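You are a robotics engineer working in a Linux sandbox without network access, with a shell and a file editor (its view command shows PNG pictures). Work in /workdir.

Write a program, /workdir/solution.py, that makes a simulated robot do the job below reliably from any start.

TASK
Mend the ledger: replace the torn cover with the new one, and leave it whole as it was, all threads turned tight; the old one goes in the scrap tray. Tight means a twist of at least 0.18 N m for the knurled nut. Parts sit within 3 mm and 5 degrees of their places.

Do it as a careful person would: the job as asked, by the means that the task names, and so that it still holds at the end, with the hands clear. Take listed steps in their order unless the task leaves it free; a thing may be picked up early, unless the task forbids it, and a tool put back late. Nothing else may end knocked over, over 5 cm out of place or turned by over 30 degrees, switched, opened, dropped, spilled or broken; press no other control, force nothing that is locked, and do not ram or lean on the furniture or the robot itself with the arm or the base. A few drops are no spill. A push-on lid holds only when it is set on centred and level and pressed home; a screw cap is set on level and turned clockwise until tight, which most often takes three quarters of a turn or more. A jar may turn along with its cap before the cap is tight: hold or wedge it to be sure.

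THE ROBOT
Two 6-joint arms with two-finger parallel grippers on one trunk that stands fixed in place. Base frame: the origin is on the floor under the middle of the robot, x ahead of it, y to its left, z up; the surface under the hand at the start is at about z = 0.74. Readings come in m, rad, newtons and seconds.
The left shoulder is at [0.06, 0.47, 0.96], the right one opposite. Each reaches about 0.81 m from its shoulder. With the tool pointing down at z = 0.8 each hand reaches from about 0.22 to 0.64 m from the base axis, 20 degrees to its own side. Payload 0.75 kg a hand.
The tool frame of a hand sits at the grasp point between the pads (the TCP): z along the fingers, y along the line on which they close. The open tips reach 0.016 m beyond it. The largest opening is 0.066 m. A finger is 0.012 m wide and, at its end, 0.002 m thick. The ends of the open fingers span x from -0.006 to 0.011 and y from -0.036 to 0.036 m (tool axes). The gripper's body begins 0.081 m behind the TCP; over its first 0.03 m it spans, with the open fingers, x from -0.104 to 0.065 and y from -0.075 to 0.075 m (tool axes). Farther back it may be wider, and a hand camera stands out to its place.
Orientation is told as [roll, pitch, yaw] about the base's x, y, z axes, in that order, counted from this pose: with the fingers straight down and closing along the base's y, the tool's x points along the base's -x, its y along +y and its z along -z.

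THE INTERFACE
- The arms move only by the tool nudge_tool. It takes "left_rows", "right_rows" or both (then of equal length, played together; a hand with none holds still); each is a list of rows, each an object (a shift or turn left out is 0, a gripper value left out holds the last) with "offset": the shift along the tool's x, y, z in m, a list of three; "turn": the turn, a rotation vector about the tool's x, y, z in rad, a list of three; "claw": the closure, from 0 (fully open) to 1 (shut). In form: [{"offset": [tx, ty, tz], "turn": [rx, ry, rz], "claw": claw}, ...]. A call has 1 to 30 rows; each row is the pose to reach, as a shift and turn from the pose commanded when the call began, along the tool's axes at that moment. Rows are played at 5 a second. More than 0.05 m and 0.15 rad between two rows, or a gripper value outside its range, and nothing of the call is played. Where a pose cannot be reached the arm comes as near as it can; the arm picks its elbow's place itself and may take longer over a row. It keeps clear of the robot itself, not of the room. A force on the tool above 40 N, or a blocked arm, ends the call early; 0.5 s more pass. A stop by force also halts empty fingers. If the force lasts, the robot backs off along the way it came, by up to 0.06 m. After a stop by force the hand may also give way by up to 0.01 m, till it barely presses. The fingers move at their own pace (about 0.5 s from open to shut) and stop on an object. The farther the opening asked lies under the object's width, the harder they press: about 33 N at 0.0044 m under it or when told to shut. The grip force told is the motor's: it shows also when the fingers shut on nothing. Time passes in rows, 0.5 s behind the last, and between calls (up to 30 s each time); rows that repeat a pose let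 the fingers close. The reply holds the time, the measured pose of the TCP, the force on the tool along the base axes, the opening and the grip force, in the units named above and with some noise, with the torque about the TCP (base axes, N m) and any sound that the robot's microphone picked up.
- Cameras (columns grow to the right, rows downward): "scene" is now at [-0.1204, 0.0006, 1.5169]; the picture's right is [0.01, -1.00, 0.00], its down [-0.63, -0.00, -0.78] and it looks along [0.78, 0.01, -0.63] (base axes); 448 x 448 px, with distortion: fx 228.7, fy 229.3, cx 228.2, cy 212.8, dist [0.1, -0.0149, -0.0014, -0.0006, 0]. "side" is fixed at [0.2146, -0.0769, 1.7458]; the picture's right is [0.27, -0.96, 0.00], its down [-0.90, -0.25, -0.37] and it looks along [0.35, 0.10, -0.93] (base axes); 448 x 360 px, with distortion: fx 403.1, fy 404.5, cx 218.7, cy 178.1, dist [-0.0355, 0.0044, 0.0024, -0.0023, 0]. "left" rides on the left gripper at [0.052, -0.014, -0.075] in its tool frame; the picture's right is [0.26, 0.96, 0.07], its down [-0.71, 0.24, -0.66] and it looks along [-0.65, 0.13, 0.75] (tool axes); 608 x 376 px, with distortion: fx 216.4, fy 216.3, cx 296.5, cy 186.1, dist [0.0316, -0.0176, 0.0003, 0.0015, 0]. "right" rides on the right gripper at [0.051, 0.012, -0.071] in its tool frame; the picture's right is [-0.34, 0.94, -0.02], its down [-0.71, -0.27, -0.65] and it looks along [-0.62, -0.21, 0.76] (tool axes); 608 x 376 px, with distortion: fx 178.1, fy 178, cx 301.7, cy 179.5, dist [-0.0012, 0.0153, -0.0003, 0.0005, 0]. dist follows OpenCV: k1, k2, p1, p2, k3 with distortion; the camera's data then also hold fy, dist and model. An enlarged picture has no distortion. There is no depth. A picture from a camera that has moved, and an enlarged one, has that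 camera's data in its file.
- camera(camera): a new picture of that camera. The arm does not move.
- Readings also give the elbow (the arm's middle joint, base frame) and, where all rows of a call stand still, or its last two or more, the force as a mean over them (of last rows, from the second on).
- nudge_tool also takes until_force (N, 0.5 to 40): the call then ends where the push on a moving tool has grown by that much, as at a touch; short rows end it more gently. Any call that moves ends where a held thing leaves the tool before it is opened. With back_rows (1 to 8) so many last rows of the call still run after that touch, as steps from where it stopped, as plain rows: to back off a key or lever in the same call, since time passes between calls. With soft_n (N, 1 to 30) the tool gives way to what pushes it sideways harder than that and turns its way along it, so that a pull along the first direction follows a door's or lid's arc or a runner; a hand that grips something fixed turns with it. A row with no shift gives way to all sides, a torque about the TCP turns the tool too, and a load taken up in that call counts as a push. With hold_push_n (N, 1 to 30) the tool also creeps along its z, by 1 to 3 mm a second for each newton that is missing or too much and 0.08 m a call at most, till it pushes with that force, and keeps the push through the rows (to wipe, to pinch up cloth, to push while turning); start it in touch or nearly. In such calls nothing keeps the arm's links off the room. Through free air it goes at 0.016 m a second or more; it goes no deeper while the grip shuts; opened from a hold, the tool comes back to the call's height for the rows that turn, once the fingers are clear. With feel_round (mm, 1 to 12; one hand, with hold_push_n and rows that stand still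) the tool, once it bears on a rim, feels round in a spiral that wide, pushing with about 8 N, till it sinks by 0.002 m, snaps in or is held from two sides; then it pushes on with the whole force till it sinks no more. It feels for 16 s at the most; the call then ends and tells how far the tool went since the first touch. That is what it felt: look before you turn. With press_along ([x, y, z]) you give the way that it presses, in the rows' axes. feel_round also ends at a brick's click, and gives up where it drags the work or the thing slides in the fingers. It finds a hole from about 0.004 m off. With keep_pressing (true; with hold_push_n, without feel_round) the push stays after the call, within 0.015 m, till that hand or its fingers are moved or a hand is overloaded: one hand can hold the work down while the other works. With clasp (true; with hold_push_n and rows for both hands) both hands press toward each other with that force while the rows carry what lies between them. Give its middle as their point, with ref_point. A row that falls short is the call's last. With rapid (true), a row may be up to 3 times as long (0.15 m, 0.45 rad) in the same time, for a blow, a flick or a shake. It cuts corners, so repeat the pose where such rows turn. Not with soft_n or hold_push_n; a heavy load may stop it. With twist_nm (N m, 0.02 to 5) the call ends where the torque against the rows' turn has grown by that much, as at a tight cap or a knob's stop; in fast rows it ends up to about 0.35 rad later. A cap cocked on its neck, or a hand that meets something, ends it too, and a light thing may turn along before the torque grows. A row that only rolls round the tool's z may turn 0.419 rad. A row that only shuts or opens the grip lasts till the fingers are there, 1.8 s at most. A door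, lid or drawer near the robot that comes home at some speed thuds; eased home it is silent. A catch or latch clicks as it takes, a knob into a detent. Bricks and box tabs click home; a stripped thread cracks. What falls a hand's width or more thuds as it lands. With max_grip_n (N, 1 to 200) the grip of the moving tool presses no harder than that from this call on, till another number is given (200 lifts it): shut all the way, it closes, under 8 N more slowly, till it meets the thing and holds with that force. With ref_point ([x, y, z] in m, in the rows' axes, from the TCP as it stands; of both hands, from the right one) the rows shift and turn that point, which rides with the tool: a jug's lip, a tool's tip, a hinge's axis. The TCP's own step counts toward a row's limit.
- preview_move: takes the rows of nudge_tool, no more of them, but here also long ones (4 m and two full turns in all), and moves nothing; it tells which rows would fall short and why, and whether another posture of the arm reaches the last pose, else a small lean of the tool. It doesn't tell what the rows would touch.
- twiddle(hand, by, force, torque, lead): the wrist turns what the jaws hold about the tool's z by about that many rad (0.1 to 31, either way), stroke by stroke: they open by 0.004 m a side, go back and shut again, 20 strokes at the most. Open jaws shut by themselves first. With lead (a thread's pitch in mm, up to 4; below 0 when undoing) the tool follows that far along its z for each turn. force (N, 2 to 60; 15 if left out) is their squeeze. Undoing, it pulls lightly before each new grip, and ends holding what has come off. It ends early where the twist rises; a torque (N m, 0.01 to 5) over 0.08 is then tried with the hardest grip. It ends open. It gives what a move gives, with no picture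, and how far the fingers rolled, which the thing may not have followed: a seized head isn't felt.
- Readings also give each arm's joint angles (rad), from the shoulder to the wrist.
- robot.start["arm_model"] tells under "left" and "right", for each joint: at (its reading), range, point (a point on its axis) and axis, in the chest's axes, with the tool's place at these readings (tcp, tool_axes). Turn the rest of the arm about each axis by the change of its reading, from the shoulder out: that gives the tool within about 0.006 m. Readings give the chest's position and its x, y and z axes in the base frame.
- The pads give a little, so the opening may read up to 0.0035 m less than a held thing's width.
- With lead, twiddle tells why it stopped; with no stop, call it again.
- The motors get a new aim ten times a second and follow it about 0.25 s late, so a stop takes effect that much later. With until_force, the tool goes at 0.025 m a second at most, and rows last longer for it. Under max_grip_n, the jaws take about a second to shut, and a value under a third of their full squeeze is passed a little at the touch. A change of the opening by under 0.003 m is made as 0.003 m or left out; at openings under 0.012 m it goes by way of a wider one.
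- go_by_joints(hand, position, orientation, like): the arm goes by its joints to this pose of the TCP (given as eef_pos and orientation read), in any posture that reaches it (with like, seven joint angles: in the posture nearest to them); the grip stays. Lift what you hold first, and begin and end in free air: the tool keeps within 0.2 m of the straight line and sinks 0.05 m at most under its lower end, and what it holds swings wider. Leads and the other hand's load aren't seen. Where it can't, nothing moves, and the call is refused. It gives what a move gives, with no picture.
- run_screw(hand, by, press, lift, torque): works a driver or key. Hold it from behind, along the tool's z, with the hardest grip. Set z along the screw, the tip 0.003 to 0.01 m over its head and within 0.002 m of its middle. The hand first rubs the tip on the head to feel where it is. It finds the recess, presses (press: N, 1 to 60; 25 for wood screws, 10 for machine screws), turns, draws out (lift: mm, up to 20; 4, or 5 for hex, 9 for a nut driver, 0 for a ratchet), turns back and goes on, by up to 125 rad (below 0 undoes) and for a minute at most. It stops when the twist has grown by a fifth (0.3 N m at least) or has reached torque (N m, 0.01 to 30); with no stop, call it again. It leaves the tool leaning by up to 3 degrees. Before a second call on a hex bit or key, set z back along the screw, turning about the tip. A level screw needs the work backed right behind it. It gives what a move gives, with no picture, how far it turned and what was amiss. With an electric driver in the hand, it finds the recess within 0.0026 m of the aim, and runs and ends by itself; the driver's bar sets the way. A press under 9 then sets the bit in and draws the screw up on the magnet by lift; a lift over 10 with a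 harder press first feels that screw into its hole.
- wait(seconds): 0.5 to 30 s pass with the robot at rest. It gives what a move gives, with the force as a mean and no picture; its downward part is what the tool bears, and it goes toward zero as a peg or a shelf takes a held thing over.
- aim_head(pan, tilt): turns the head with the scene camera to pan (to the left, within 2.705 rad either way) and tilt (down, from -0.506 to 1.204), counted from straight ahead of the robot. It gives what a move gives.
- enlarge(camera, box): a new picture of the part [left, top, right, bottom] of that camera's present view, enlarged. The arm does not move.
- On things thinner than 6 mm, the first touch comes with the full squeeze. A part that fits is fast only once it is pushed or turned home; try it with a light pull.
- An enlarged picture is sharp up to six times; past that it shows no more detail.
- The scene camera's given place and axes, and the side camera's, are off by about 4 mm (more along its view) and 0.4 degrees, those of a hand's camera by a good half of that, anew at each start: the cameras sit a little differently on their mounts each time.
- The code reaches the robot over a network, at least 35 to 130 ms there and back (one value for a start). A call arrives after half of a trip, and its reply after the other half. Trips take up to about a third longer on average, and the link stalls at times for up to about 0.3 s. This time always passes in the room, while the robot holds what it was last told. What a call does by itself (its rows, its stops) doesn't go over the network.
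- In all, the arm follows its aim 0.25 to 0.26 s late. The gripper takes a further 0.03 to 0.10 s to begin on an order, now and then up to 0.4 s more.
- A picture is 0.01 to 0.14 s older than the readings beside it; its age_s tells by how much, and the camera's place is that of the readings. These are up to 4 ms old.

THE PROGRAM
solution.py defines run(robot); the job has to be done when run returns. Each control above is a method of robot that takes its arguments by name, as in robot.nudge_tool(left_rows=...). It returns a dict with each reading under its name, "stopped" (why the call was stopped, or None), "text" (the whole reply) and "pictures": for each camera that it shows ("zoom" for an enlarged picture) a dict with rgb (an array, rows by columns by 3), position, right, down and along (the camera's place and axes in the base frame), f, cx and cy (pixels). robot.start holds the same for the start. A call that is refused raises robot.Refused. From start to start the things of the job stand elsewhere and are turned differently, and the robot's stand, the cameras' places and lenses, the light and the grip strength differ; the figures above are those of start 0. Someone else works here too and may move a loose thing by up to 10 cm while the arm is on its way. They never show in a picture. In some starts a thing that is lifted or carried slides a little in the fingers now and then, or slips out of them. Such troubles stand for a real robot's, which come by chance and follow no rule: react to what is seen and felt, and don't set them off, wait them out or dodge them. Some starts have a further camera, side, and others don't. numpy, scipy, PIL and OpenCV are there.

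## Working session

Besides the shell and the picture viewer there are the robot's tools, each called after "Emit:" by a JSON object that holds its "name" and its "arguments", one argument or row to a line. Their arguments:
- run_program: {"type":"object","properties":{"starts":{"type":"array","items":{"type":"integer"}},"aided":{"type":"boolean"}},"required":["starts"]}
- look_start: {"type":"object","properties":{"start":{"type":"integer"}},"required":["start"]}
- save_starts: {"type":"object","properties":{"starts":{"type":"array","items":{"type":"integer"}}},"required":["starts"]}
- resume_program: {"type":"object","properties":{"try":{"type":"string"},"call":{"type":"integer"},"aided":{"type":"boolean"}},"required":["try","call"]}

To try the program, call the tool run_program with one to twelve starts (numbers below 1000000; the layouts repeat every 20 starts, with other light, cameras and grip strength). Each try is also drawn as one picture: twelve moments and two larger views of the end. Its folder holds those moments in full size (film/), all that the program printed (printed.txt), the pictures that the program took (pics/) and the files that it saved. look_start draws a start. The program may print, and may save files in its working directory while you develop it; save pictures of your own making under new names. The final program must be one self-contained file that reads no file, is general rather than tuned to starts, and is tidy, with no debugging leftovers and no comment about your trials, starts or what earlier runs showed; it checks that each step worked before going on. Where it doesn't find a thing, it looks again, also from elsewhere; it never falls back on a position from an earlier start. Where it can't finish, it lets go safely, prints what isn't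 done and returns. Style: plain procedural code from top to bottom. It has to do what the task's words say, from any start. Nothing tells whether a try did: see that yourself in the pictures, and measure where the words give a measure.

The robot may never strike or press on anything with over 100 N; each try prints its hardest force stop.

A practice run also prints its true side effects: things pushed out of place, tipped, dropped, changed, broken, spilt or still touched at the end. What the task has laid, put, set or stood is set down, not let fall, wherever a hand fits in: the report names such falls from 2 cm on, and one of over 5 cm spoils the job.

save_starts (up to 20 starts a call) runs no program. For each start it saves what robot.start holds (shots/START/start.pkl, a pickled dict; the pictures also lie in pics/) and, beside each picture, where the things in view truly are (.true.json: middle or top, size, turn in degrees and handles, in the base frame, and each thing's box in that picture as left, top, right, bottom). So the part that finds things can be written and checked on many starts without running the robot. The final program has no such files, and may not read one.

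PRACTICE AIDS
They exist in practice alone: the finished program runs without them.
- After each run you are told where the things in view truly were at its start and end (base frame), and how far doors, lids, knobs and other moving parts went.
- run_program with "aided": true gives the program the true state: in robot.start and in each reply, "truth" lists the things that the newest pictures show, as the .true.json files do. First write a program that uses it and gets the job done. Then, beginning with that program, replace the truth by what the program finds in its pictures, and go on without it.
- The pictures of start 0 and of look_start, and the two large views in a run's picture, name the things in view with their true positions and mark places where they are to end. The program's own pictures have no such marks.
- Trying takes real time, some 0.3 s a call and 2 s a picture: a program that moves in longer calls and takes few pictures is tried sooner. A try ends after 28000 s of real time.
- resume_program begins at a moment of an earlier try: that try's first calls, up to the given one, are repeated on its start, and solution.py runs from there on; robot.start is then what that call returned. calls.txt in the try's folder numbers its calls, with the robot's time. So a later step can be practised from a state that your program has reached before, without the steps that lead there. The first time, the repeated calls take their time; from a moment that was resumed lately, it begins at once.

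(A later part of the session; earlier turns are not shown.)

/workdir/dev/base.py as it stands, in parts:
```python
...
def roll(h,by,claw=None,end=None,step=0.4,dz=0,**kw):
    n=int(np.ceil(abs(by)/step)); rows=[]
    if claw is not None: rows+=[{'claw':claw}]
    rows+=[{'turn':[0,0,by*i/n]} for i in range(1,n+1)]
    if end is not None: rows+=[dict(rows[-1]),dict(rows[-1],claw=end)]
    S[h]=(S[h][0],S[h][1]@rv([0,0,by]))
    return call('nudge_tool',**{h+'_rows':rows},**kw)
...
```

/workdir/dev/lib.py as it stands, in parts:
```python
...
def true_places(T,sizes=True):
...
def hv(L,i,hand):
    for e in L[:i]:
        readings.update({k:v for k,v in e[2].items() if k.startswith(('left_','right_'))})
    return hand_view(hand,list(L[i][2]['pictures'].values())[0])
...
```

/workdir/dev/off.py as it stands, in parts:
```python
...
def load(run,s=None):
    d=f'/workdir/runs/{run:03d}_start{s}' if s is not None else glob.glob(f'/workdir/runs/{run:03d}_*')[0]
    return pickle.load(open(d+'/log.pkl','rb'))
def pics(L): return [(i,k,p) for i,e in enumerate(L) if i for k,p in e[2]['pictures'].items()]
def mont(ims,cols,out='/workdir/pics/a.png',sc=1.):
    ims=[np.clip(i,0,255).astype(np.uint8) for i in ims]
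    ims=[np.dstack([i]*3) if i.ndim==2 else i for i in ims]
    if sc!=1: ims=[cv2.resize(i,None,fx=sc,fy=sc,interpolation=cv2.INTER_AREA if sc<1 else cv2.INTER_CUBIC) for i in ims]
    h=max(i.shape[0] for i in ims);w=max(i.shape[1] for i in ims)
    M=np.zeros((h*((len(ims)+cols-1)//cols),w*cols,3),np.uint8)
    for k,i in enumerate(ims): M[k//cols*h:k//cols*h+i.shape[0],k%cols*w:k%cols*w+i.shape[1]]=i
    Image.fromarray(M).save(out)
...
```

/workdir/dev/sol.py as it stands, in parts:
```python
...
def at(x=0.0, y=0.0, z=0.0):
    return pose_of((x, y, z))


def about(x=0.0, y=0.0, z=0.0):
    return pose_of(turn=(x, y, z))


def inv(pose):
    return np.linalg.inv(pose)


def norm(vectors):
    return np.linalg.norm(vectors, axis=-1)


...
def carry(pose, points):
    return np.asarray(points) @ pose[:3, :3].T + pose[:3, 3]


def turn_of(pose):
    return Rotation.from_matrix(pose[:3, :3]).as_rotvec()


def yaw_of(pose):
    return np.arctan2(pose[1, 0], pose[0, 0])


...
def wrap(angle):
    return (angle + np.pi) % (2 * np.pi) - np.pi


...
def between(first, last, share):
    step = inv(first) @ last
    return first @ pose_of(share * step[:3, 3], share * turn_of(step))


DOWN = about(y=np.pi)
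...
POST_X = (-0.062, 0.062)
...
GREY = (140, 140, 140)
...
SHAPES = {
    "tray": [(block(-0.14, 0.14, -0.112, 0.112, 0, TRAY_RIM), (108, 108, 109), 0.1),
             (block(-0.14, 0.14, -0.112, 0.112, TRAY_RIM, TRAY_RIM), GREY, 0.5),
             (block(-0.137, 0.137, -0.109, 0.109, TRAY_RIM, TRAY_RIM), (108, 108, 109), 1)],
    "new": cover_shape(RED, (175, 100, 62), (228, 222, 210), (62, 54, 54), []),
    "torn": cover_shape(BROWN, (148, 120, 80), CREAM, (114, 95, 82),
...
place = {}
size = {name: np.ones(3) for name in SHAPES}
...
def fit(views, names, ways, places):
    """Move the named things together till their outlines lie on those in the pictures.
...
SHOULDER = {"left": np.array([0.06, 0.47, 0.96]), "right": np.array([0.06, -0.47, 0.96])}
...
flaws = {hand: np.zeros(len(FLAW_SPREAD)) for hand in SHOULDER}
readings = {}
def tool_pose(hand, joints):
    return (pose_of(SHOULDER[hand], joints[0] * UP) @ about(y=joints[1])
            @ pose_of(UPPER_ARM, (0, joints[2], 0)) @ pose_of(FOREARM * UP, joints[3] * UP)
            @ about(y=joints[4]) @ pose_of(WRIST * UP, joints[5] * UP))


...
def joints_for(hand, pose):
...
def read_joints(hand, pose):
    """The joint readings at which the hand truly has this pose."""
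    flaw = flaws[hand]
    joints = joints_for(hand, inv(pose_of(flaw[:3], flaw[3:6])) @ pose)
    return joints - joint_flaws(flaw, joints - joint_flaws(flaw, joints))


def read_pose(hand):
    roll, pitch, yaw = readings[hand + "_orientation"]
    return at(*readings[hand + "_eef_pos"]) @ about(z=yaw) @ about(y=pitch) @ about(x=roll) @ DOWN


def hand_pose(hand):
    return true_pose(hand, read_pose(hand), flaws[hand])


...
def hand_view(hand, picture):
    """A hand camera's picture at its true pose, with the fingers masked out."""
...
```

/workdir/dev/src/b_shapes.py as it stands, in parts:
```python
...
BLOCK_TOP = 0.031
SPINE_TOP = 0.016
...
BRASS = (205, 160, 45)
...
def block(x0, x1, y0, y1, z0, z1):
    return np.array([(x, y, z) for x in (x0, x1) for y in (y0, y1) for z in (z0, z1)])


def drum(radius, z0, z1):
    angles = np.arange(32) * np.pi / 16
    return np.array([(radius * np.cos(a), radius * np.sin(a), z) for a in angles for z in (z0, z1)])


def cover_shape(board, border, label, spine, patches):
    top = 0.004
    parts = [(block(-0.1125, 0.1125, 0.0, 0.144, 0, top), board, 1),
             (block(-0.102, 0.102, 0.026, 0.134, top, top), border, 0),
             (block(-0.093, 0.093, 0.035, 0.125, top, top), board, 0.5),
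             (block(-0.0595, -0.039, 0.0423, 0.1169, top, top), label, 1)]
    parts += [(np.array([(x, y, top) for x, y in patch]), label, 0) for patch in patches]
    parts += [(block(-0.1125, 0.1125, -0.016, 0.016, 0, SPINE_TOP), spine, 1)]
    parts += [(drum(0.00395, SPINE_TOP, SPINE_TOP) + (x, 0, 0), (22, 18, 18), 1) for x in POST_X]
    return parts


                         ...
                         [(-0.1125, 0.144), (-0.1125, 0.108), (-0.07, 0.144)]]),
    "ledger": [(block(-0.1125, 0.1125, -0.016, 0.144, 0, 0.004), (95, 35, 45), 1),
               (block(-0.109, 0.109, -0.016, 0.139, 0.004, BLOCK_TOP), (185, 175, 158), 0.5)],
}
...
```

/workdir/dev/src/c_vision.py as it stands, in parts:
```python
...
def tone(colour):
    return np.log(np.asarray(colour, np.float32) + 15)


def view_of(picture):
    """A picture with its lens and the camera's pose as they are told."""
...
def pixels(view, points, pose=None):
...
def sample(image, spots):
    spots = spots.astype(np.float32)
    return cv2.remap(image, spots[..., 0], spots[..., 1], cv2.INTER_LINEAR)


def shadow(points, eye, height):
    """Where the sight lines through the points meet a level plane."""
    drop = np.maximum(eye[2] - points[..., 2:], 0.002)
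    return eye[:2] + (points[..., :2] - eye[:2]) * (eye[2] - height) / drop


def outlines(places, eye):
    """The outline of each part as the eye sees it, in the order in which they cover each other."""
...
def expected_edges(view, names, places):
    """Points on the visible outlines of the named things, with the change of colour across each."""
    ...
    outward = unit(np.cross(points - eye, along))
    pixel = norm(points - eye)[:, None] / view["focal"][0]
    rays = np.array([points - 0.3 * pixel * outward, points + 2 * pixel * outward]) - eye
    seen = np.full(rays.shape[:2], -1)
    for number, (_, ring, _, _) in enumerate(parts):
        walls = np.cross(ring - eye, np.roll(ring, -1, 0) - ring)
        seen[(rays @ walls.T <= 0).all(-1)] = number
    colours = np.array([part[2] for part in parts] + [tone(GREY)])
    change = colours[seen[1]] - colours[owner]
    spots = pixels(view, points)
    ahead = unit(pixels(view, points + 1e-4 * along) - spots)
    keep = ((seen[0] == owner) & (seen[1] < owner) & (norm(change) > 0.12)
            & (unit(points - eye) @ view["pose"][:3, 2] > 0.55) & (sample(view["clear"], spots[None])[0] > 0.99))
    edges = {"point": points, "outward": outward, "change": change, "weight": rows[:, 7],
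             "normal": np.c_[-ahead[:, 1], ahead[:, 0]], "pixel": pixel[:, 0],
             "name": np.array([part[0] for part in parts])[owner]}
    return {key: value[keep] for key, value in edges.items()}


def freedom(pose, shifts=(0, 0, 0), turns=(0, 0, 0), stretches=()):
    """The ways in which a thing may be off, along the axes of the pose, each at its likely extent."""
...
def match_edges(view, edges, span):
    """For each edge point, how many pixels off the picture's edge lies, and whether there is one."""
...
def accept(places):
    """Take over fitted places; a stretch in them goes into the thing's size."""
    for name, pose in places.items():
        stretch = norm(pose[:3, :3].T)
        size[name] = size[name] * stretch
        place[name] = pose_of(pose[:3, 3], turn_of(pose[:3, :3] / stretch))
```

```bash
cd /workdir/dev && cat > t3.py <<'E'
from lib import *
import collections
C=pickle.load(open('cal9.pkl','rb')); BOOK=['torn','ledger','nut0','nut1']
R=collections.defaultdict(lambda:[[],[]])
for s in list(range(10,20))+[22,25]:
    L=load(9,s); P=pics(L); pl,sz,flaws['right']=C[s,'right']; size.update(sz); place.update(pl)
    V=[view_of(P[3][2]),view_of(P[4][2])]+[hv(L,P[k][0],'right') for k in range(6,16)]
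    for i,v in enumerate(V):
        pl=fit([v],BOOK+['new'],freedom(v['pose'],[.004]*3,[.006]*3),place)[0]
        e=expected_edges(v,BOOK+['new'],pl); g,f=match_edges(v,e,3)
        sp=pixels(v,e['point']); k=((pixels(v,e['point']+1e-4*e['outward'])-sp)*e['normal']).sum(1)/.1
        n2=e['normal']*np.sign(k)[:,None]; sp=sp+g[:,None]*e['normal']
        ch=(sample(v['tone'],(sp+1.5*n2)[None])-sample(v['tone'],(sp-1.5*n2)[None]))[0]
        for n,p,gg,ff,c,c0 in zip(e['name'],e['point'],g/k,f,ch,e['change']):
            q=carry(inv(pl[n]),p)/size[n]*1000
            if n.startswith('nut'): key=('nut',round(q[2]/3)*3)
            else:
                ks=[(a,x) for a,xs in((0,(112.5,-112.5,93,-93,93.5,-93.5,-59.5,-39,109,-109)),(1,(144,35,125,34.5,125.5,42.3,116.9,16,-16,139))) for x in xs if abs(q[a]-x)<.01]
                key=(str(n),ks[0] if len(ks)==1 else (2,0),round(q[2]) if len(ks)==1 else 0)
            R[key+(tuple(c0.astype(float).round(1).tolist()),)][i>1].append((gg,ff,*c))
for k in sorted(R):
    if sum(map(len,R[k]))<200: continue
    o=f'{k}'.ljust(50)
    for r in R[k]:
        r=np.array(r).reshape(-1,5)
        if len(r)>10: m=r[:,1]>0; o+=f' | n{len(r):5d} f{m.mean():.2f} {np.percentile(r[m,0],[25,50,75]).round(2)} {np.median(r[m,2:],0).round(1)}'
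        else: o+=' | -'
    print(o)
E
OMP_NUM_THREADS=1 python t3.py
```

```text
('ledger', (0, -112.5), 0, (0.3, 1.1, 0.9))        | n  486 f0.96 [-0.12 -0.01  0.09] [0.1 0.7 0.6] | n  501 f0.94 [-0.13 -0.01  0.11] [0.2 0.6 0.5]
('ledger', (0, -109), 4, (-0.6, -1.3, -1.1))       | n  502 f1.00 [-0.22 -0.12 -0.03] [-0.7 -1.1 -1.1] | n  411 f1.00 [-0.22 -0.13 -0.01] [-0.6 -1.  -0.9]
('ledger', (1, -16), 0, (0.2, 0.0, -0.1))          | n   86 f1.00 [-1.92 -1.77  0.44] [0.1 0.1 0.1] | n  336 f0.96 [0.93 1.59 2.34] [0.1 0.  0.1]
('ledger', (1, -16), 0, (0.3, 1.1, 0.9))           | n  154 f0.99 [-1.81  0.06  0.48] [0.2 0.3 0.3] | n  761 f1.00 [0.55 0.87 1.32] [0.1 0.3 0.4]
('ledger', (1, -16), 4, (-0.4, -1.3, -1.1))        | n  146 f1.00 [-0.59 -0.48 -0.26] [-0.5 -0.8 -0.8] | n  384 f0.99 [-0.47 -0.24 -0.  ] [-0.7 -1.1 -1.1]
('ledger', (1, -16), 4, (-0.3, -0.2, -0.1))        | n  205 f0.99 [-0.43 -0.31 -0.19] [-0.3 -0.4 -0.4] | n  838 f1.00 [-0.57 -0.35 -0.15] [-0.6 -0.7 -0.6]
('ledger', (1, 144), 0, (0.3, 1.1, 0.9))           | n  209 f0.83 [-0.2  -0.05  0.02] [0.2 0.7 0.6] | n   19 f1.00 [-0.83 -0.46 -0.27] [0.1 0.5 0.4]
('ledger', (2, 0), 0, (-0.3, -0.2, -0.1))          | n   53 f0.98 [-0.65 -0.5   0.04] [-0.6 -0.6 -0.5] | n  186 f0.96 [-0.66 -0.32  0.09] [-0.3 -0.3 -0.2]
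('new', (0, -112.5), 0, (0.1, 1.1, 1.0))           | n  278 f1.00 [-0.25 -0.16 -0.09] [0.3 0.9 0.9] | n  450 f1.00 [-0.08  0.    0.1 ] [0.1 0.6 0.6]
('new', (0, -112.5), 0, (0.7, 0.8, 0.8))           | n   80 f1.00 [-0.64 -0.58 -0.49] [0.7 0.8 0.8] | n  149 f0.97 [-0.57 -0.42 -0.22] [0.5 0.6 0.6]
('new', (0, -112.5), 4, (0.1, 1.1, 1.0))           | - | n  260 f0.98 [-0.26 -0.16 -0.08] [0.1 0.5 0.5]
('new', (0, -93), 4, (0.3, 0.8, 0.3))              | n  170 f1.00 [-0.09 -0.05  0.01] [0.5 0.9 0.6] | n  480 f1.00 [-0.28 -0.16 -0.07] [0.4 0.7 0.5]
('new', (0, -59.5), 4, (-0.6, -1.6, -1.4))         | n  147 f1.00 [0.2  0.28 0.36] [-0.7 -1.4 -1.3] | n  408 f1.00 [0.22 0.37 0.51] [-0.5 -1.1 -1.1]
('new', (0, -39), 4, (-0.6, -1.6, -1.4))           | n  150 f1.00 [-0.29 -0.22 -0.16] [-0.7 -1.4 -1.4] | n  413 f1.00 [-0.22 -0.07  0.07] [-0.6 -1.2 -1.2]
('new', (0, 93), 4, (0.3, 0.8, 0.3))               | n  241 f1.00 [0.38 0.43 0.49] [0.5 0.9 0.6] | n  280 f1.00 [0.14 0.33 0.48] [0.4 0.7 0.5]
('new', (0, 112.5), 4, (0.1, 1.1, 1.0))            | n  383 f1.00 [-0.07 -0.    0.06] [0.2 0.8 0.8] | n  476 f1.00 [-0.16 -0.05  0.04] [0.2 0.8 0.8]
('new', (0, 112.5), 16, (0.7, 0.8, 0.8))           | n   89 f1.00 [-0.42 -0.3  -0.23] [0.6 0.8 0.8] | n  139 f0.99 [-0.49 -0.33 -0.19] [0.6 0.7 0.7]
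('new', (1, -16), 0, (0.7, 0.8, 0.8))              | - | n  265 f0.92 [0.04 0.14 0.25] [0.3 0.4 0.4]
('new', (1, -16), 16, (0.7, 0.8, 0.8))             | n  640 f0.89 [-0.02  0.06  0.16] [0.4 0.5 0.5] | n 1000 f0.96 [-0.05  0.03  0.15] [0.4 0.5 0.5]
('new', (1, 16), 0, (0.6, -0.3, -0.2))             | n  593 f0.30 [-1.74 -0.58  0.47] [ 0.3 -0.1 -0.1] | n  822 f0.21 [-3.16 -1.95  0.06] [0.5 0.2 0.2]
('new', (1, 16), 16, (0.6, -0.3, -0.2))            | - | n  337 f0.30 [-0.02  0.23  0.61] [ 0.  -0.4 -0.4]
('new', (1, 35), 4, (0.3, 0.8, 0.3))               | n  486 f1.00 [-0.09 -0.02  0.11] [0.4 0.8 0.6] | n  994 f1.00 [-0.28 -0.08  0.04] [0.3 0.6 0.4]
('new', (1, 125), 4, (0.3, 0.8, 0.3))              | n  333 f1.00 [0.09 0.2  0.28] [0.4 0.8 0.6] | n  724 f1.00 [-0.34 -0.06  0.09] [0.3 0.6 0.4]
('new', (1, 144), 0, (0.1, 1.1, 1.0))              | n  286 f1.00 [-0.34 -0.14 -0.05] [0.3 0.8 0.8] | n  354 f0.92 [-0.33 -0.14 -0.04] [0.1 0.6 0.6]
('new', (1, 144), 4, (0.1, 1.1, 1.0))              | n   18 f1.00 [-0.31 -0.15 -0.04] [-0.1  0.4  0.5] | n  262 f0.89 [-0.44 -0.23 -0.04] [0.  0.6 0.5]
('new', (2, 0), 0, (0.7, 0.7, 0.7))                | n  141 f1.00 [-0.55 -0.32 -0.06] [1.2 1.2 1.2] | n  299 f1.00 [-0.81 -0.56 -0.22] [1.2 1.2 1.2]
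('new', (2, 0), 0, (0.7, 0.8, 0.8))                | n   86 f1.00 [-0.2  -0.04  0.09] [0.7 0.8 0.8] | n  142 f0.94 [-0.48 -0.21 -0.02] [0.5 0.6 0.6]
('nut', 0, (-0.5, -0.5, 0.5))                      | n  337 f0.63 [-0.97 -0.33  0.24] [-0.2 -0.   0.6] | n 1005 f0.70 [-2.14 -1.02 -0.16] [-0.6 -0.5 -0.2]
('nut', 12, (-0.5, -0.5, 0.5))                     | n  193 f0.94 [-1.16 -0.46  0.3 ] [-0.6 -0.5 -0.1] | n  455 f0.98 [-0.63 -0.11  0.36] [-0.6 -0.5 -0.1]
('nut', 12, (-0.4, -0.4, 0.4))                     | n   26 f0.85 [-1.84 -1.21 -0.85] [-0.6 -0.6 -0.3] | n  189 f0.86 [-1.71 -1.14 -0.53] [-0.5 -0.5 -0.1]
('nut', 15, (-0.5, -0.5, 0.5))                     | n  123 f0.89 [-1.37 -0.89 -0.29] [-0.5 -0.4  0.1] | n  182 f0.93 [-1.43 -0.74 -0.39] [-0.5 -0.4 -0. ]
('torn', (0, -112.5), 0, (0.3, 0.5, 0.6))          | n  391 f1.00 [-0.17 -0.06  0.04] [0.5 0.7 0.8] | n  229 f1.00 [-0.01  0.07  0.13] [0.3 0.4 0.5]
('torn', (0, -112.5), 0, (0.4, 0.5, 0.6))          | n  122 f1.00 [-0.43 -0.34 -0.15] [0.7 0.8 0.8] | n   87 f1.00 [-0.44 -0.37 -0.27] [0.7 0.8 0.8]
('torn', (0, -112.5), 4, (0.0, 0.3, 0.5))          | - | n  239 f0.79 [-2.59 -0.11  0.1 ] [-0.   0.1  0.2]
('torn', (0, -93), 4, (0.1, 0.1, 0.0))             | n  272 f0.97 [-0.02  0.06  0.17] [0.1 0.2 0.2] | n  543 f0.99 [-0.4  -0.22 -0.09] [0.1 0.2 0.1]
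('torn', (0, -59.5), 4, (-0.3, -0.5, -0.5))        | n  238 f1.00 [0.2  0.26 0.37] [-0.4 -0.6 -0.6] | n  823 f1.00 [0.03 0.11 0.25] [-0.4 -0.5 -0.5]
('torn', (0, -39), 4, (-0.3, -0.5, -0.5))          | n  247 f1.00 [-0.37 -0.3  -0.26] [-0.4 -0.6 -0.6] | n  944 f1.00 [-0.21 -0.11 -0.03] [-0.4 -0.5 -0.5]
('torn', (0, 93), 4, (0.1, 0.1, 0.0))              | n  178 f1.00 [0.37 0.46 0.63] [0.1 0.2 0.2] | n  540 f1.00 [0.33 0.46 0.61] [0.1 0.1 0.1]
('torn', (0, 112.5), 4, (0.0, 0.3, 0.5))           | n  161 f1.00 [-1.35  0.1   0.43] [0.1 0.3 0.4] | n  568 f0.99 [-0.36 -0.06  0.13] [0.2 0.3 0.5]
('torn', (0, 112.5), 16, (0.2, 0.3, 0.5))          | n   73 f1.00 [-0.49 -0.38 -0.18] [0.3 0.4 0.5] | n  268 f1.00 [-0.52 -0.32 -0.12] [0.3 0.4 0.5]
('torn', (1, -16), 0, (0.4, 0.5, 0.6))             | n  338 f0.99 [-0.06  0.09  0.18] [0.3 0.2 0.2] | n 1644 f1.00 [-0.2  -0.07  0.03] [0.7 0.8 0.9]
('torn', (1, -16), 16, (0.1, -0.8, -0.5))          | n  167 f0.99 [0.22 0.39 0.54] [-0.2 -0.6 -0.6] | n  280 f0.95 [0.11 0.31 0.54] [-0.1 -0.5 -0.4]
('torn', (1, -16), 16, (0.2, 0.3, 0.5))            | n  184 f0.83 [-0.03  0.11  0.28] [0.1 0.2 0.4] | n  308 f0.89 [-0.06  0.09  0.36] [0.2 0.3 0.4]
('torn', (1, 16), 0, (0.2, 0.1, -0.1))             | n  476 f1.00 [0.09 0.7  1.33] [0.3 0.2 0.2] | n  503 f0.98 [-0.44  0.21  0.97] [0.2 0.2 0.2]
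('torn', (1, 16), 16, (0.2, 0.1, -0.1))            | n  364 f0.70 [0.   0.16 0.54] [0.1 0.1 0. ] | n 1305 f0.62 [-0.31  0.94  1.85] [0.1 0.1 0.1]
('torn', (1, 16), 16, (0.2, 0.2, -0.0))            | - | n  517 f0.89 [-0.44  0.85  2.11] [0.1 0.1 0.1]
('torn', (1, 35), 4, (0.1, 0.1, 0.0))              | n  719 f0.99 [-0.17 -0.05  0.06] [0.1 0.2 0.1] | n 1950 f0.99 [-0.45 -0.26 -0.09] [0.1 0.1 0.1]
('torn', (1, 42.3), 4, (-0.3, -0.5, -0.5))         | n   78 f1.00 [-0.48 -0.36 -0.2 ] [-0.4 -0.6 -0.6] | n  231 f1.00 [-0.5  -0.3  -0.15] [-0.4 -0.5 -0.5]
('torn', (1, 116.9), 4, (-0.3, -0.5, -0.5))        | n   63 f1.00 [0.48 0.66 0.79] [-0.4 -0.6 -0.6] | n  213 f1.00 [0.51 0.79 1.02] [-0.4 -0.5 -0.5]
('torn', (1, 125), 4, (0.1, 0.1, 0.0))             | n  379 f0.95 [-0.01  0.19  0.44] [0.1 0.2 0.2] | n 1062 f0.97 [-0.09  0.13  0.36] [0.1 0.1 0.1]
('torn', (1, 144), 4, (0.0, 0.3, 0.5))             | n  153 f0.97 [-1.76  0.09  0.7 ] [-0.1  0.1  0.2] | n  658 f0.91 [-1.91 -0.97 -0.44] [0.1 0.2 0.3]
('torn', (2, 0), 0, (0.2, 0.3, 0.5))               | n   51 f0.98 [-0.15  0.09  0.27] [0.3 0.4 0.5] | n  191 f0.94 [-0.39 -0.06  0.19] [0.3 0.4 0.5]
```

```bash
cd /workdir/dev && python - <<'E'
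s=open('src/b_shapes.py').read()
s=s.replace('block(-0.093, 0.093, 0.035, 0.125, top, top)','block(-0.0931, 0.0932, 0.0351, 0.125, top, top)').replace('block(-0.0595, -0.039, 0.0423, 0.1169, top, top)','block(-0.0598, -0.0392, 0.0426, 0.1175, top, top)')
s=s.replace('''    parts += [(block(-0.1125, 0.1125, -0.016, 0.016, 0, SPINE_TOP), spine, 1)]
''','''    parts += [(block(-0.1121, 0.1121, -0.016, 0.016, 0, SPINE_TOP), spine, 1),
              (block(-0.1121, 0.1121, 0.016, 0.0165, top, SPINE_TOP), spine, 0)]
''').replace('block(-0.109, 0.109, -0.016, 0.139, 0.004, BLOCK_TOP)','block(-0.109, 0.109, -0.0157, 0.139, 0.004, BLOCK_TOP)').replace('(95, 35, 45), 1)','(95, 35, 45), 0.5)').replace('drum(0.00395,','drum(0.0036,')
open('src/b_shapes.py','w').write(s)
s=open('src/c_vision.py').read()
s=s.replace('''    change = colours[seen[1]] - colours[owner]
''','''    change = colours[seen[1]] - colours[owner]
    shiny = (colours[owner] == tone(BRASS)).all(1)
    change[shiny] -= change[shiny].mean(1, keepdims=True)
''')
open('src/c_vision.py','w').write(s)
E
cat > t4.py <<'E'
from lib import *
C=pickle.load(open('cal9.pkl','rb')); BOOK=['torn','ledger','nut0','nut1']
for s in (25,15,19):
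    L=load(9,s); P=pics(L); h='right'; pl,sz,flaws[h]=C[s,h]; size.update(sz); place.update(pl); pq=0
    for k in range(6,16):
        v=hv(L,P[k][0],h); q=joints_for(h,v['read'])
        pl,sh,c=fit([v],BOOK+['new'],freedom(v['pose'],[.004]*3,[.006]*3),place)
        H=hand_pose(h); D=inv(H)@place['torn']@inv(pl['torn'])@H
        print(s,k,round(sh,2),(D[:3,3]*1e3).round(1),(turn_of(D)*1e3).round(0),q.round(2),np.sign(q-pq),P[k][2].get('age_s')); pq=q
E
python t4.py
```

```text
25 6 0.67 [0.4 1.  0.2] [4. 1. 2.] [ 0.73  0.54  1.22  0.    1.61 -0.01] [ 1.  1.  1.  1.  1. -1.] 0.118
25 7 0.68 [-0.7  0.3 -0. ] [-1.  3.  3.] [ 0.73  0.58  1.39  0.    1.18 -1.09] [-1.  1.  1. -1. -1. -1.] 0.121
25 8 0.83 [ 0.  -0.   0.8] [-1. -3.  2.] [ 0.66  0.52  1.55 -0.38  1.11 -0.4 ] [-1. -1.  1. -1. -1.  1.] 0.12
25 9 0.83 [-0.  -0.4  0.6] [ 3.  1. -7.] [ 0.73  0.21  2.1   0.    0.56 -0.01] [ 1. -1.  1.  1. -1.  1.] 0.133
25 10 0.83 [ 0.1 -0.9 -0.5] [ 3. -1. -4.] [0.79 0.49 1.57 0.39 1.11 0.38] [ 1.  1. -1.  1.  1.  1.] 0.132
25 11 0.87 [-0.   0.6 -0. ] [ 4.  3. -2.] [0.73 0.58 1.41 0.   1.18 1.09] [-1.  1. -1. -1.  1.  1.] 0.121
25 12 0.78 [-0.6 -0.1  0.7] [ 2. -0.  6.] [0.74 0.77 1.12 0.   1.67 0.01] [ 1.  1. -1. -1.  1. -1.] 0.134
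25 13 0.77 [0.5 1.1 0.5] [ 1. -3.  1.] [ 0.73  0.14  1.75  0.    1.38 -0.  ] [-1. -1.  1.  1. -1. -1.] 0.111
25 14 0.79 [0.8 0.2 0.1] [-1. -4.  4.] [ 0.42  0.67  1.17  0.22  1.6  -0.73] [-1.  1. -1.  1.  1. -1.] 0.117
25 15 0.8 [ 0.3 -0.1  0.2] [ 0. -1.  1.] [ 1.04  0.68  1.17 -0.22  1.6   0.72] [ 1.  1. -1. -1.  1.  1.] 0.114
15 6 0.81 [ 1.   0.3 -0.7] [-1. -3. -1.] [ 0.65  0.43  1.41 -0.    1.52 -0.  ] [ 1.  1.  1. -1.  1. -1.] 0.096
15 7 0.8 [ 0.3 -0.4 -0.6] [-3. -3. -0.] [ 0.65  0.49  1.56 -0.    1.1  -1.09] [-1.  1.  1. -1. -1. -1.] 0.1
15 8 0.9 [ 0.2 -0.1  0.4] [-1. -3. -0.] [ 0.58  0.44  1.7  -0.4   1.05 -0.38] [-1. -1.  1. -1. -1.  1.] 0.092
15 9 0.92 [-0.1  0.   0.2] [0. 2. 1.] [ 0.64  0.15  2.22 -0.    0.5  -0.01] [ 1. -1.  1.  1. -1.  1.] 0.11
15 10 0.76 [ 0.3  0.  -0.3] [ 3. -1. -2.] [0.72 0.41 1.72 0.4  1.04 0.36] [ 1.  1. -1.  1.  1.  1.] 0.105
15 11 0.82 [-0.   0.7  0. ] [ 4.  0. -1.] [0.65 0.49 1.58 0.01 1.1  1.09] [-1.  1. -1. -1.  1.  1.] 0.083
15 12 0.82 [-0.4 -0.2  0.1] [0. 3. 1.] [ 0.65  0.67  1.33 -0.    1.56  0.01] [-1.  1. -1. -1.  1. -1.] 0.1
15 13 0.89 [0.5 0.8 0.5] [ 1. -3.  2.] [ 0.65  0.05  1.89 -0.    1.33  0.  ] [ 1. -1.  1. -1. -1. -1.] 0.105
15 14 0.8 [0.1 0.  0.3] [-2.  0.  1.] [ 0.32  0.58  1.36  0.21  1.51 -0.76] [-1.  1. -1.  1.  1. -1.] 0.109
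15 15 0.85 [ 0.3  0.4 -0.1] [ 0. -0. -0.] [ 0.97  0.59  1.36 -0.21  1.51  0.76] [ 1.  1. -1. -1.  1.  1.] 0.099
19 6 0.69 [0.3 0.2 0.3] [ 1. -1.  1.] [0.97 0.58 1.13 0.   1.67 0.  ] [1. 1. 1. 1. 1. 1.] 0.094
19 7 0.7 [-0.4  0.7  0.1] [ 2. -3.  3.] [ 0.97  0.6   1.32 -0.    1.22 -1.09] [-1.  1.  1. -1. -1. -1.] 0.083
19 8 0.8 [-0.3  0.3  0.7] [1. 1. 0.] [ 0.91  0.54  1.49 -0.38  1.15 -0.41] [-1. -1.  1. -1. -1.  1.] 0.082
19 9 0.77 [-0.2  0.4  1. ] [ 4. -1. -2.] [ 0.97  0.23  2.05 -0.    0.6  -0.01] [ 1. -1.  1.  1. -1.  1.] 0.068
19 10 0.76 [-0.1 -0.6  0.3] [-1. -1. -2.] [1.04 0.51 1.51 0.38 1.15 0.41] [ 1.  1. -1.  1.  1.  1.] 0.09
19 11 0.87 [-0.1  0.   0.7] [-0. -1. -2.] [0.97 0.6  1.34 0.01 1.22 1.09] [-1.  1. -1. -1.  1.  1.] 0.089
19 12 0.68 [-0.8  0.1  0.4] [1. 0. 3.] [ 0.97  0.8   1.03 -0.    1.73  0.01] [-1.  1. -1. -1.  1. -1.] 0.077
19 13 0.72 [0.4 0.2 0.6] [-0. -2.  1.] [ 0.97  0.16  1.69 -0.    1.41 -0.  ] [-1. -1.  1.  1. -1. -1.] 0.07
19 14 0.64 [ 0.   0.1 -0.4] [1. 1. 0.] [ 0.67  0.71  1.09  0.22  1.65 -0.71] [-1.  1. -1.  1.  1. -1.] 0.092
19 15 0.7 [-0.3  0.   0.4] [0. 0. 1.] [ 1.27  0.71  1.09 -0.22  1.65  0.71] [ 1.  1. -1. -1. -1.  1.] 0.087
```

```bash
cd /workdir/dev && cat > src/e_motion.py <<'E'

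# ---------------------------------------------------------------- moving

SAG = np.array([0.0, 0.017, 0.008, 0.0, 0.0, 0.0])
FRICTION = np.array([0.004, 0.011, 0.008, 0.003, 0.003, 0.006])
FULL_OPENING = 0.066
command = {}


class Trouble(Exception):
    """A step has not worked."""


def act(control, **arguments):
    reply = control(**arguments)
    readings.update(reply)
    return reply


def travel(robot, hand, pose):
    """Go through free air to a pose, roughly."""
    goal = tool_pose(hand, read_joints(hand, pose) - SAG)
    angles = Rotation.from_matrix((goal @ DOWN)[:3, :3]).as_euler("xyz")
    act(robot.go_by_joints, hand=hand, position=goal[:3, 3].tolist(), orientation=angles.tolist())
    command[hand] = goal


def play(robot, hand, goals, claws=None, **options):
    """Command these poses row by row; tells why the rows were stopped, or None."""
    for first in range(0, len(goals), 30):
        steps = [inv(command[hand]) @ goal for goal in goals[first:first + 30]]
        rows = [{"offset": step[:3, 3].tolist(), "turn": turn_of(step).tolist()} for step in steps]
        for row, claw in zip(rows, (claws or [])[first:]):
            row["claw"] = claw
        reply = act(robot.nudge_tool, **{hand + "_rows": rows}, **options)
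        command[hand] = command[hand] @ steps[-1]
        if reply["stopped"]:
            command[hand] = tool_pose(hand, joints_for(hand, read_pose(hand)) - SAG)
            return reply["stopped"]
    return None


def follow(robot, hand, path, **options):
    """Run the joints along a path, each led by as much as its friction and weight hold it back."""
    last = joints_for(hand, read_pose(hand))
    lead = np.clip(wrap(joints_for(hand, command[hand]) - last) + SAG, -0.15, 0.15)
    goals = []
    for joints in path:
        change = wrap(joints - last)
        taken_up = np.clip(lead + 2 * change, -FRICTION, FRICTION)
        lead = np.where(change > 0, np.maximum(lead, taken_up), np.minimum(lead, taken_up))
        goals.append(tool_pose(hand, joints + lead - SAG))
        last = joints
    return play(robot, hand, goals, **options)


def glide(robot, hand, *poses, pace=0.02, **options):
    """Move in straight lines through the poses, by pace metres a row."""
    path, last = [], hand_pose(hand)
    for pose in poses:
        step = inv(last) @ pose
        count = int(max(norm(step[:3, 3]) / pace, norm(turn_of(step)) / min(5 * pace, 0.1))) + 1
        path += [read_joints(hand, between(last, pose, (k + 1) / count)) for k in range(count)]
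        last = pose
    return follow(robot, hand, path, **options)


def miss_of(hand, pose):
    now = hand_pose(hand)
    return np.r_[pose[:3, 3] - now[:3, 3], turn_of(pose @ inv(now))]


def creep(robot, hand, pose):
    """A small move that spares the sticky big joints, at the price of a slight lean."""
    joints = joints_for(hand, read_pose(hand))
    now = tool_pose(hand, joints)
    nearby = [tool_pose(hand, joints + 0.001 * one) for one in np.eye(6)]
    effect = np.transpose([np.r_[near[:3, 3] - now[:3, 3], turn_of(near @ inv(now))] for near in nearby]) / 0.001
    care = np.array([1, 1, 1, 0.02, 0.02, 0.1])
    reluctance = np.diag([0.15, 0.03, 0.15, 0.005, 0.005, 0.005])
    change = np.linalg.lstsq(np.vstack([effect * care[:, None], reluctance]),
                             np.r_[miss_of(hand, pose) * care, np.zeros(6)], rcond=None)[0]
    return follow(robot, hand, [joints + change])


def set_opening(robot, hand, width, force=200):
    return play(robot, hand, [command[hand]], [1 - width / FULL_OPENING], max_grip_n=force)


def facing(hand, spot, roll=0.0):
    """The hand straight down at a spot, with its last joint at roll."""
    x, y, _ = spot - SHOULDER[hand]
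    return at(*spot) @ about(z=np.arctan2(y, x) - roll) @ DOWN


def park(robot, hand):
    travel(robot, hand, facing(hand, SHOULDER[hand] * (1, 1.1, 1) + (0.22, 0, 0.08)))

E
cat > src/f_find.py <<'E'

# ---------------------------------------------------------------- finding things

CELL = 0.004
MAP_CORNER = np.array([0.16, -0.72])
MAP_SHAPE = (180, 360)
table = {"height": 0.74, "scene fix": np.eye(4)}


def corners_of(names, places=place):
    return np.vstack([carry(places[name], corners * size[name]) for name in names for corners, _, _ in SHAPES[name]])


def snap(robot, camera, view=None, points=None):
    """A new view from a camera; given its whole view and some points, enlarged around those."""
    if view is None:
        picture = robot.camera(camera=camera)["pictures"][camera]
    else:
        spots, frame = pixels(view, points), np.array(view["clear"].shape[::-1])
        half = frame * np.clip((0.58 * np.ptp(spots, axis=0) / frame).max() + 0.01, 1 / 12, 1 / 2)
        middle = np.clip((spots.min(0) + spots.max(0)) / 2, half, frame - half)
        picture = robot.enlarge(camera=camera, box=[int(v) for v in np.r_[middle - half, middle + half]])["pictures"]["zoom"]
    if camera != "scene":
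        return hand_view(camera, picture)
    view = view_of(picture)
    view["pose"] = table["scene fix"] @ view["pose"]
    return view


def paint(image, ring, eye, corner, value):
    cells = (shadow(ring, eye, table["height"]) - corner) / CELL
    cv2.fillConvexPoly(image, np.rint(cells[:, ::-1] * 16).astype(np.int32), np.asarray(value).tolist(), shift=4)


def survey(robot):
    """Map the table from the scene camera: each cell's colour against that of the bare table."""
    cells = np.stack(np.indices(MAP_SHAPE), -1) * CELL + MAP_CORNER
    points = np.dstack([cells, np.full(MAP_SHAPE, table["height"])])
    whole = snap(robot, "scene")
    view = snap(robot, "scene", whole, points[MAP_SHAPE[0] // 2, 25:-25])
    colours = sample(view["tone"], pixels(view, points))
    x, y = cells[..., 0] - 0.5, cells[..., 1]
    middle = (abs(x) < 0.14) & (abs(y) < 0.55)
    terms = np.dstack([x ** 0, x, y, x * y, y * y])
    shade = np.median(colours[middle], 0)
    for limit in (0.3, 0.2, 0.12):
        bare = middle & (norm(colours - shade) < limit)
        shade = terms @ np.linalg.lstsq(terms[bare], colours[bare], rcond=None)[0]
    table.update(whole=whole, view=view, map=(colours - shade).astype(np.float32))


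def likely_poses(layout, above):
    """Where on the map a set of things shows best, leaving out what the things above may hide."""
    eye = table["view"]["pose"][:3, 3]
    shown = np.ones(MAP_SHAPE + (1,), np.float32)
    for _, ring, _, _ in outlines({name: place[name] for name in above}, eye):
        paint(shown, ring, eye, MAP_CORNER, 0)
    colours = table["map"] * shown
    energies = np.dstack([norm(colours) ** 2, shown])
    half = int(norm(corners_of(layout, layout)[:, :2]).max() / CELL) + 8
    colours, energies = (np.pad(image, ((half, half), (half, half), (0, 0))) for image in (colours, energies))
    home = np.array([0.5, 0.0])
    found = []
    for yaw in np.arange(0, 2 * np.pi, np.pi / 30):
        model = np.zeros((2 * half + 1, 2 * half + 1, 4), np.float32)
        pose = at(*home, table["height"]) @ about(z=yaw)
        for _, ring, colour, _ in outlines({name: pose @ layout[name] for name in layout}, eye):
            paint(model, ring, eye, home - half * CELL, [*(colour - tone(GREY)), 1])
        extent, model = cv2.dilate(model[..., 3], np.ones((7, 7))), model[..., :3].copy()
        likeness = (2 * cv2.matchTemplate(colours, model, cv2.TM_CCORR)
                    / (cv2.matchTemplate(energies, np.dstack([extent, norm(model) ** 2]), cv2.TM_CCORR)
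                       + 0.03 * (model ** 2).sum()))
        peaks = np.argwhere((likeness == cv2.dilate(likeness, np.ones((11, 11)))) & (likeness > 0.2))
        found += [(likeness[tuple(cell)], *(MAP_CORNER + cell * CELL), yaw) for cell in peaks]
    poses = []
    for _, x, y, yaw in sorted(found, reverse=True)[:400]:
        if all(norm(pose[:2, 3] - (x, y)) + 0.1 * abs(wrap(yaw - yaw_of(pose))) > 0.035 for pose in poses):
            poses.append(at(x, y, table["height"]) @ about(z=yaw))
    return poses[:14]


def search(robot, layout, above=(), rise=0.004, lean=0.015, stretches=()):
    """Find a rigid set of things anywhere on the surveyed table, and confirm it close up."""
    names = list(layout)

    def refined(view, places, doubt):
        pose = places[names[0]]
        pose = at(*corners_of(names[:1], places).mean(0)[:2], pose[2, 3]) @ about(z=yaw_of(pose))
        return fit([view], names, freedom(pose, (doubt, doubt, rise), (lean, lean, 8 * doubt), stretches), places)

    tries = [refined(table["view"], {**place, **{name: pose @ layout[name] for name in names}}, 0.008)
             for pose in likely_poses(layout, above)]
    for places, _, _ in sorted(tries, key=lambda t: (0.35 - t[1]) * np.sqrt(t[2]))[:3]:
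        view = snap(robot, "scene", table["whole"], corners_of(names, places))
        places, share, count = refined(view, places, 0.004)
        if share > 0.55 and count > 8:
            accept(places)
            return view
    return None


def on_ledger(name):
    """The pose of a part of the whole ledger in the ledger's frame."""
    scale = size["ledger"][0]
    if name in ("torn", "new"):
        return at(z=scale * BLOCK_TOP)
    if name == "ledger":
        return at()
    return at(scale * POST_X[int(name[-1])], 0, scale * (BLOCK_TOP + SPINE_TOP))

E
cat > t5.py <<'E'
from lib import *
BOOK=['torn','ledger','nut0','nut1']
class Fake:
    def __init__(s,P): s.P=P; s.next=0
    def camera(s,camera): return {'pictures':{'scene':s.P[0][2]}}
    def enlarge(s,camera,box): s.n+=1; return {'pictures':{'zoom':s.P[s.next][2]}}
for s in [int(a) for a in sys.argv[1:]] or list(range(20))+[22,25]:
    L=load(4 if s<10 else 9,s); P=pics(L); T=true_places(L[P[0][0]][2]['truth']); S0=dict(size)
    for n in size: size[n]=np.ones(3)
    place.clear(); r=Fake(P); r.n=0; survey(r); o=f'{s}'; t=time.time()
    for k,n in((3,'torn'),(4,'new'),(5,'tray')):
        r.next=k; r.n=0
        if k==3: v=search(r,{n:on_ledger(n) for n in BOOK},rise=0,stretches=[(.04,)*3]); size['new']=size['torn']
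        if k==4: v=search(r,{'new':at()},BOOK,lean=0)
        if k==5: v=search(r,{'tray':at()},BOOK+['new'],0,0,[(.04,0,0),(0,.04,0)])
        if v: d=inv(T[n])@place[n]; o+=f' | {r.n} {(d[:3,3]*1e3).round(0)} {np.degrees(turn_of(d)[2]).round(1)} {(size[n]/S0[n]).round(3)[:1+(k==5)]}'
        else: o+=' | FAIL'; place[n]=T[n]
    print(o,round(time.time()-t))
E
OMP_NUM_THREADS=1 python t5.py
```

```text
0 | 1 [-5. 13. -3.] -0.3 [0.999] | 1 [ -3.  10. -10.] -0.4 [0.999] | 1 [ 1. 10.  1.] -179.9 [0.895 0.998] 4Traceback (most recent call last):
  File "/workdir/dev/t5.py", line 14, in <module>
    if k==4: v=search(r,{'new':at()},BOOK,lean=0)
               ~~~~~~^^^^^^^^^^^^^^^^^^^^^^^^^^^^
  File "/workdir/dev/sol.py", line 684, in search
    for pose in likely_poses(layout, above)]
                ~~~~~~~~~~~~^^^^^^^^^^^^^^^
  File "/workdir/dev/sol.py", line 648, in likely_poses
    for _, ring, _, _ in outlines({name: place[name] for name in above}, eye):
                                         ~~~~~^^^^^^
KeyError: 'ledger'
```

```bash
cd /workdir/dev && python - <<'E'
s=open('src/f_find.py').read()
a=s.index('def survey'); b=s.index('def likely_poses')
s=s[:a]+'''def survey(robot):
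    """Join two scene pictures into a view straight down, and map its colours against the bare table's."""
    whole = snap(robot, "scene")
    eye = whole["pose"][:3, 3]
    cells = (np.stack(np.indices(np.multiply(MAP_SHAPE, 2)), -1) - 0.5) * CELL / 2 + MAP_CORNER
    points = np.dstack([cells, np.full(cells.shape[:2], table["height"])])
    colours = sample(whole["tone"], pixels(whole, points))
    x, y = cells[..., 0] - 0.5, cells[..., 1]
    middle = (abs(x) < 0.14) & (abs(y) < 0.55)
    for side in (y < 0, y >= 0):
        view = snap(robot, "scene", whole, points[middle & side])
        spots = pixels(view, points)
        sharp, inside = sample(view["tone"], spots), side & (sample(view["clear"], spots) > 0.99)
        colours[inside] = sharp[inside] + np.median((colours - sharp)[inside & middle], 0)
    focal = 2 * (eye[2] - table["height"]) / CELL
    cy, cx = 2 * (eye[:2] - MAP_CORNER) / CELL + 0.5
    view = view_of({"rgb": np.exp(colours) - 15, "position": eye, "right": (0, 1, 0), "down": (1, 0, 0),
                    "along": -UP, "f": focal, "cx": cx, "cy": cy})
    terms = np.dstack([x ** 0, x, y, x * y, y * y])
    shade = np.median(colours[middle], 0)
    for limit in (0.3, 0.2, 0.12):
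        bare = middle & (norm(colours - shade) < limit)
        shade = terms @ np.linalg.lstsq(terms[bare], colours[bare], rcond=None)[0]
    table.update(whole=whole, view=view, map=cv2.resize(np.float32(colours - shade), MAP_SHAPE[::-1]))


'''+s[b:]
open('src/f_find.py','w').write(s)
s=open('t5.py').read()
s=s.replace("s.P[s.next][2]}}","s.P[s.next or s.n][2]}}").replace("place[n]=T[n]","place.update({m:T[m] for m in (BOOK if k==3 else [n])})")
s=s.replace("    print(o,","    ims.append(table['map'][::-1,::-1]*150+128)\n    print(o,").replace("for s in [int","ims=[]\nfor s in [int")+"mont(ims[:20],4)\n"
open('t5.py','w').write(s)
E
OMP_NUM_THREADS=1 python t5.py
```

```text
0 | 1 [-5. 13. -3.] -0.3 [0.999] | 1 [ -2.   9. -11.] -0.4 [0.999] | 1 [-13.  10.   1.] 0.1 [0.991 0.998] 4
1 | FAIL | FAIL | FAIL 4
2 | 1 [  7.  -1. -11.] -0.3 [1.01] | 1 [  9.   2. -14.] 0.3 [1.01] | FAIL 5
3 | 1 [11.  5. -7.] 0.2 [1.008] | 1 [11.  3. -6.] 0.6 [1.008] | FAIL 4
4 | 1 [10.  5. -7.] -0.3 [1.002] | 1 [ 9.  4. -5.] -0.2 [1.002] | FAIL 4
5 | FAIL | FAIL | FAIL 4
6 | 1 [15. -7. -9.] -0.0 [1.016] | 1 [12. -7. -7.] -0.1 [1.016] | 1 [10.  5. -7.] -88.8 [0.787 1.303] 5
7 | 1 [-13.  10.   9.] 0.1 [0.99] | 1 [-4.  6. -1.] 1.2 [0.99] | FAIL 4
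8 | 1 [-7. -1.  5.] 0.4 [0.987] | 1 [-8.  2.  4.] 0.4 [0.987] | 1 [-18.  -6.  10.] -179.9 [0.975 0.98 ] 5
9 | 1 [4. 2. 5.] 0.7 [0.992] | 1 [5. 1. 6.] 0.6 [0.992] | FAIL 4
10 | 1 [ 2. -7.  2.] -0.4 [1.009] | 1 [ 3. -8.  1.] -0.1 [1.009] | FAIL 5
11 | 1 [ 7. -2. -7.] -0.3 [1.003] | 1 [ 8. -3. -6.] 0.6 [1.003] | FAIL 5
12 | 1 [-3. -5.  2.] -0.4 [0.993] | 1 [-3. -3. -0.] -0.3 [0.993] | FAIL 5
13 | 1 [ 4. -6. -4.] -0.2 [0.998] | 1 [ 4. -6. -2.] -0.2 [0.998] | 3 [  -6. -231.   -3.] 0.4 [0.843 0.888] 5
14 | 1 [  9.  -1. -10.] -0.3 [1.008] | 1 [ 11.  -4. -13.] 0.4 [1.008] | 1 [ 6. -1. -9.] -0.0 [1.002 1.004] 5
15 | 1 [5. 6. 9.] 0.6 [0.999] | 1 [ 6.  3. 11.] 0.3 [0.999] | FAIL 4
16 | 1 [ 8.  7. -9.] 0.4 [1.009] | 1 [ 14.   1. -14.] 0.3 [1.009] | FAIL 5
17 | 1 [ 9. -5.  3.] -0.6 [1.005] | 1 [  5. -12.   2.] -0.3 [1.005] | FAIL 5
18 | FAIL | 1 [-2.  1.  2.] -0.3 [1.] | FAIL 5
19 | 1 [-6.  5. -4.] 0.0 [0.989] | 1 [  2.   7. -10.] 1.0 [0.989] | 2 [-296.  289.   -4.] -8.6 [1.001 0.928] 5
22 | 1 [ 13. -11. -11.] -0.3 [1.01] | 1 [ 16.  -5. -10.] 0.3 [1.01] | FAIL 5
25 | 1 [8. 9. 3.] 0.2 [0.996] | 1 [ 2. 11. 11.] 0.4 [0.996] | FAIL 5
```

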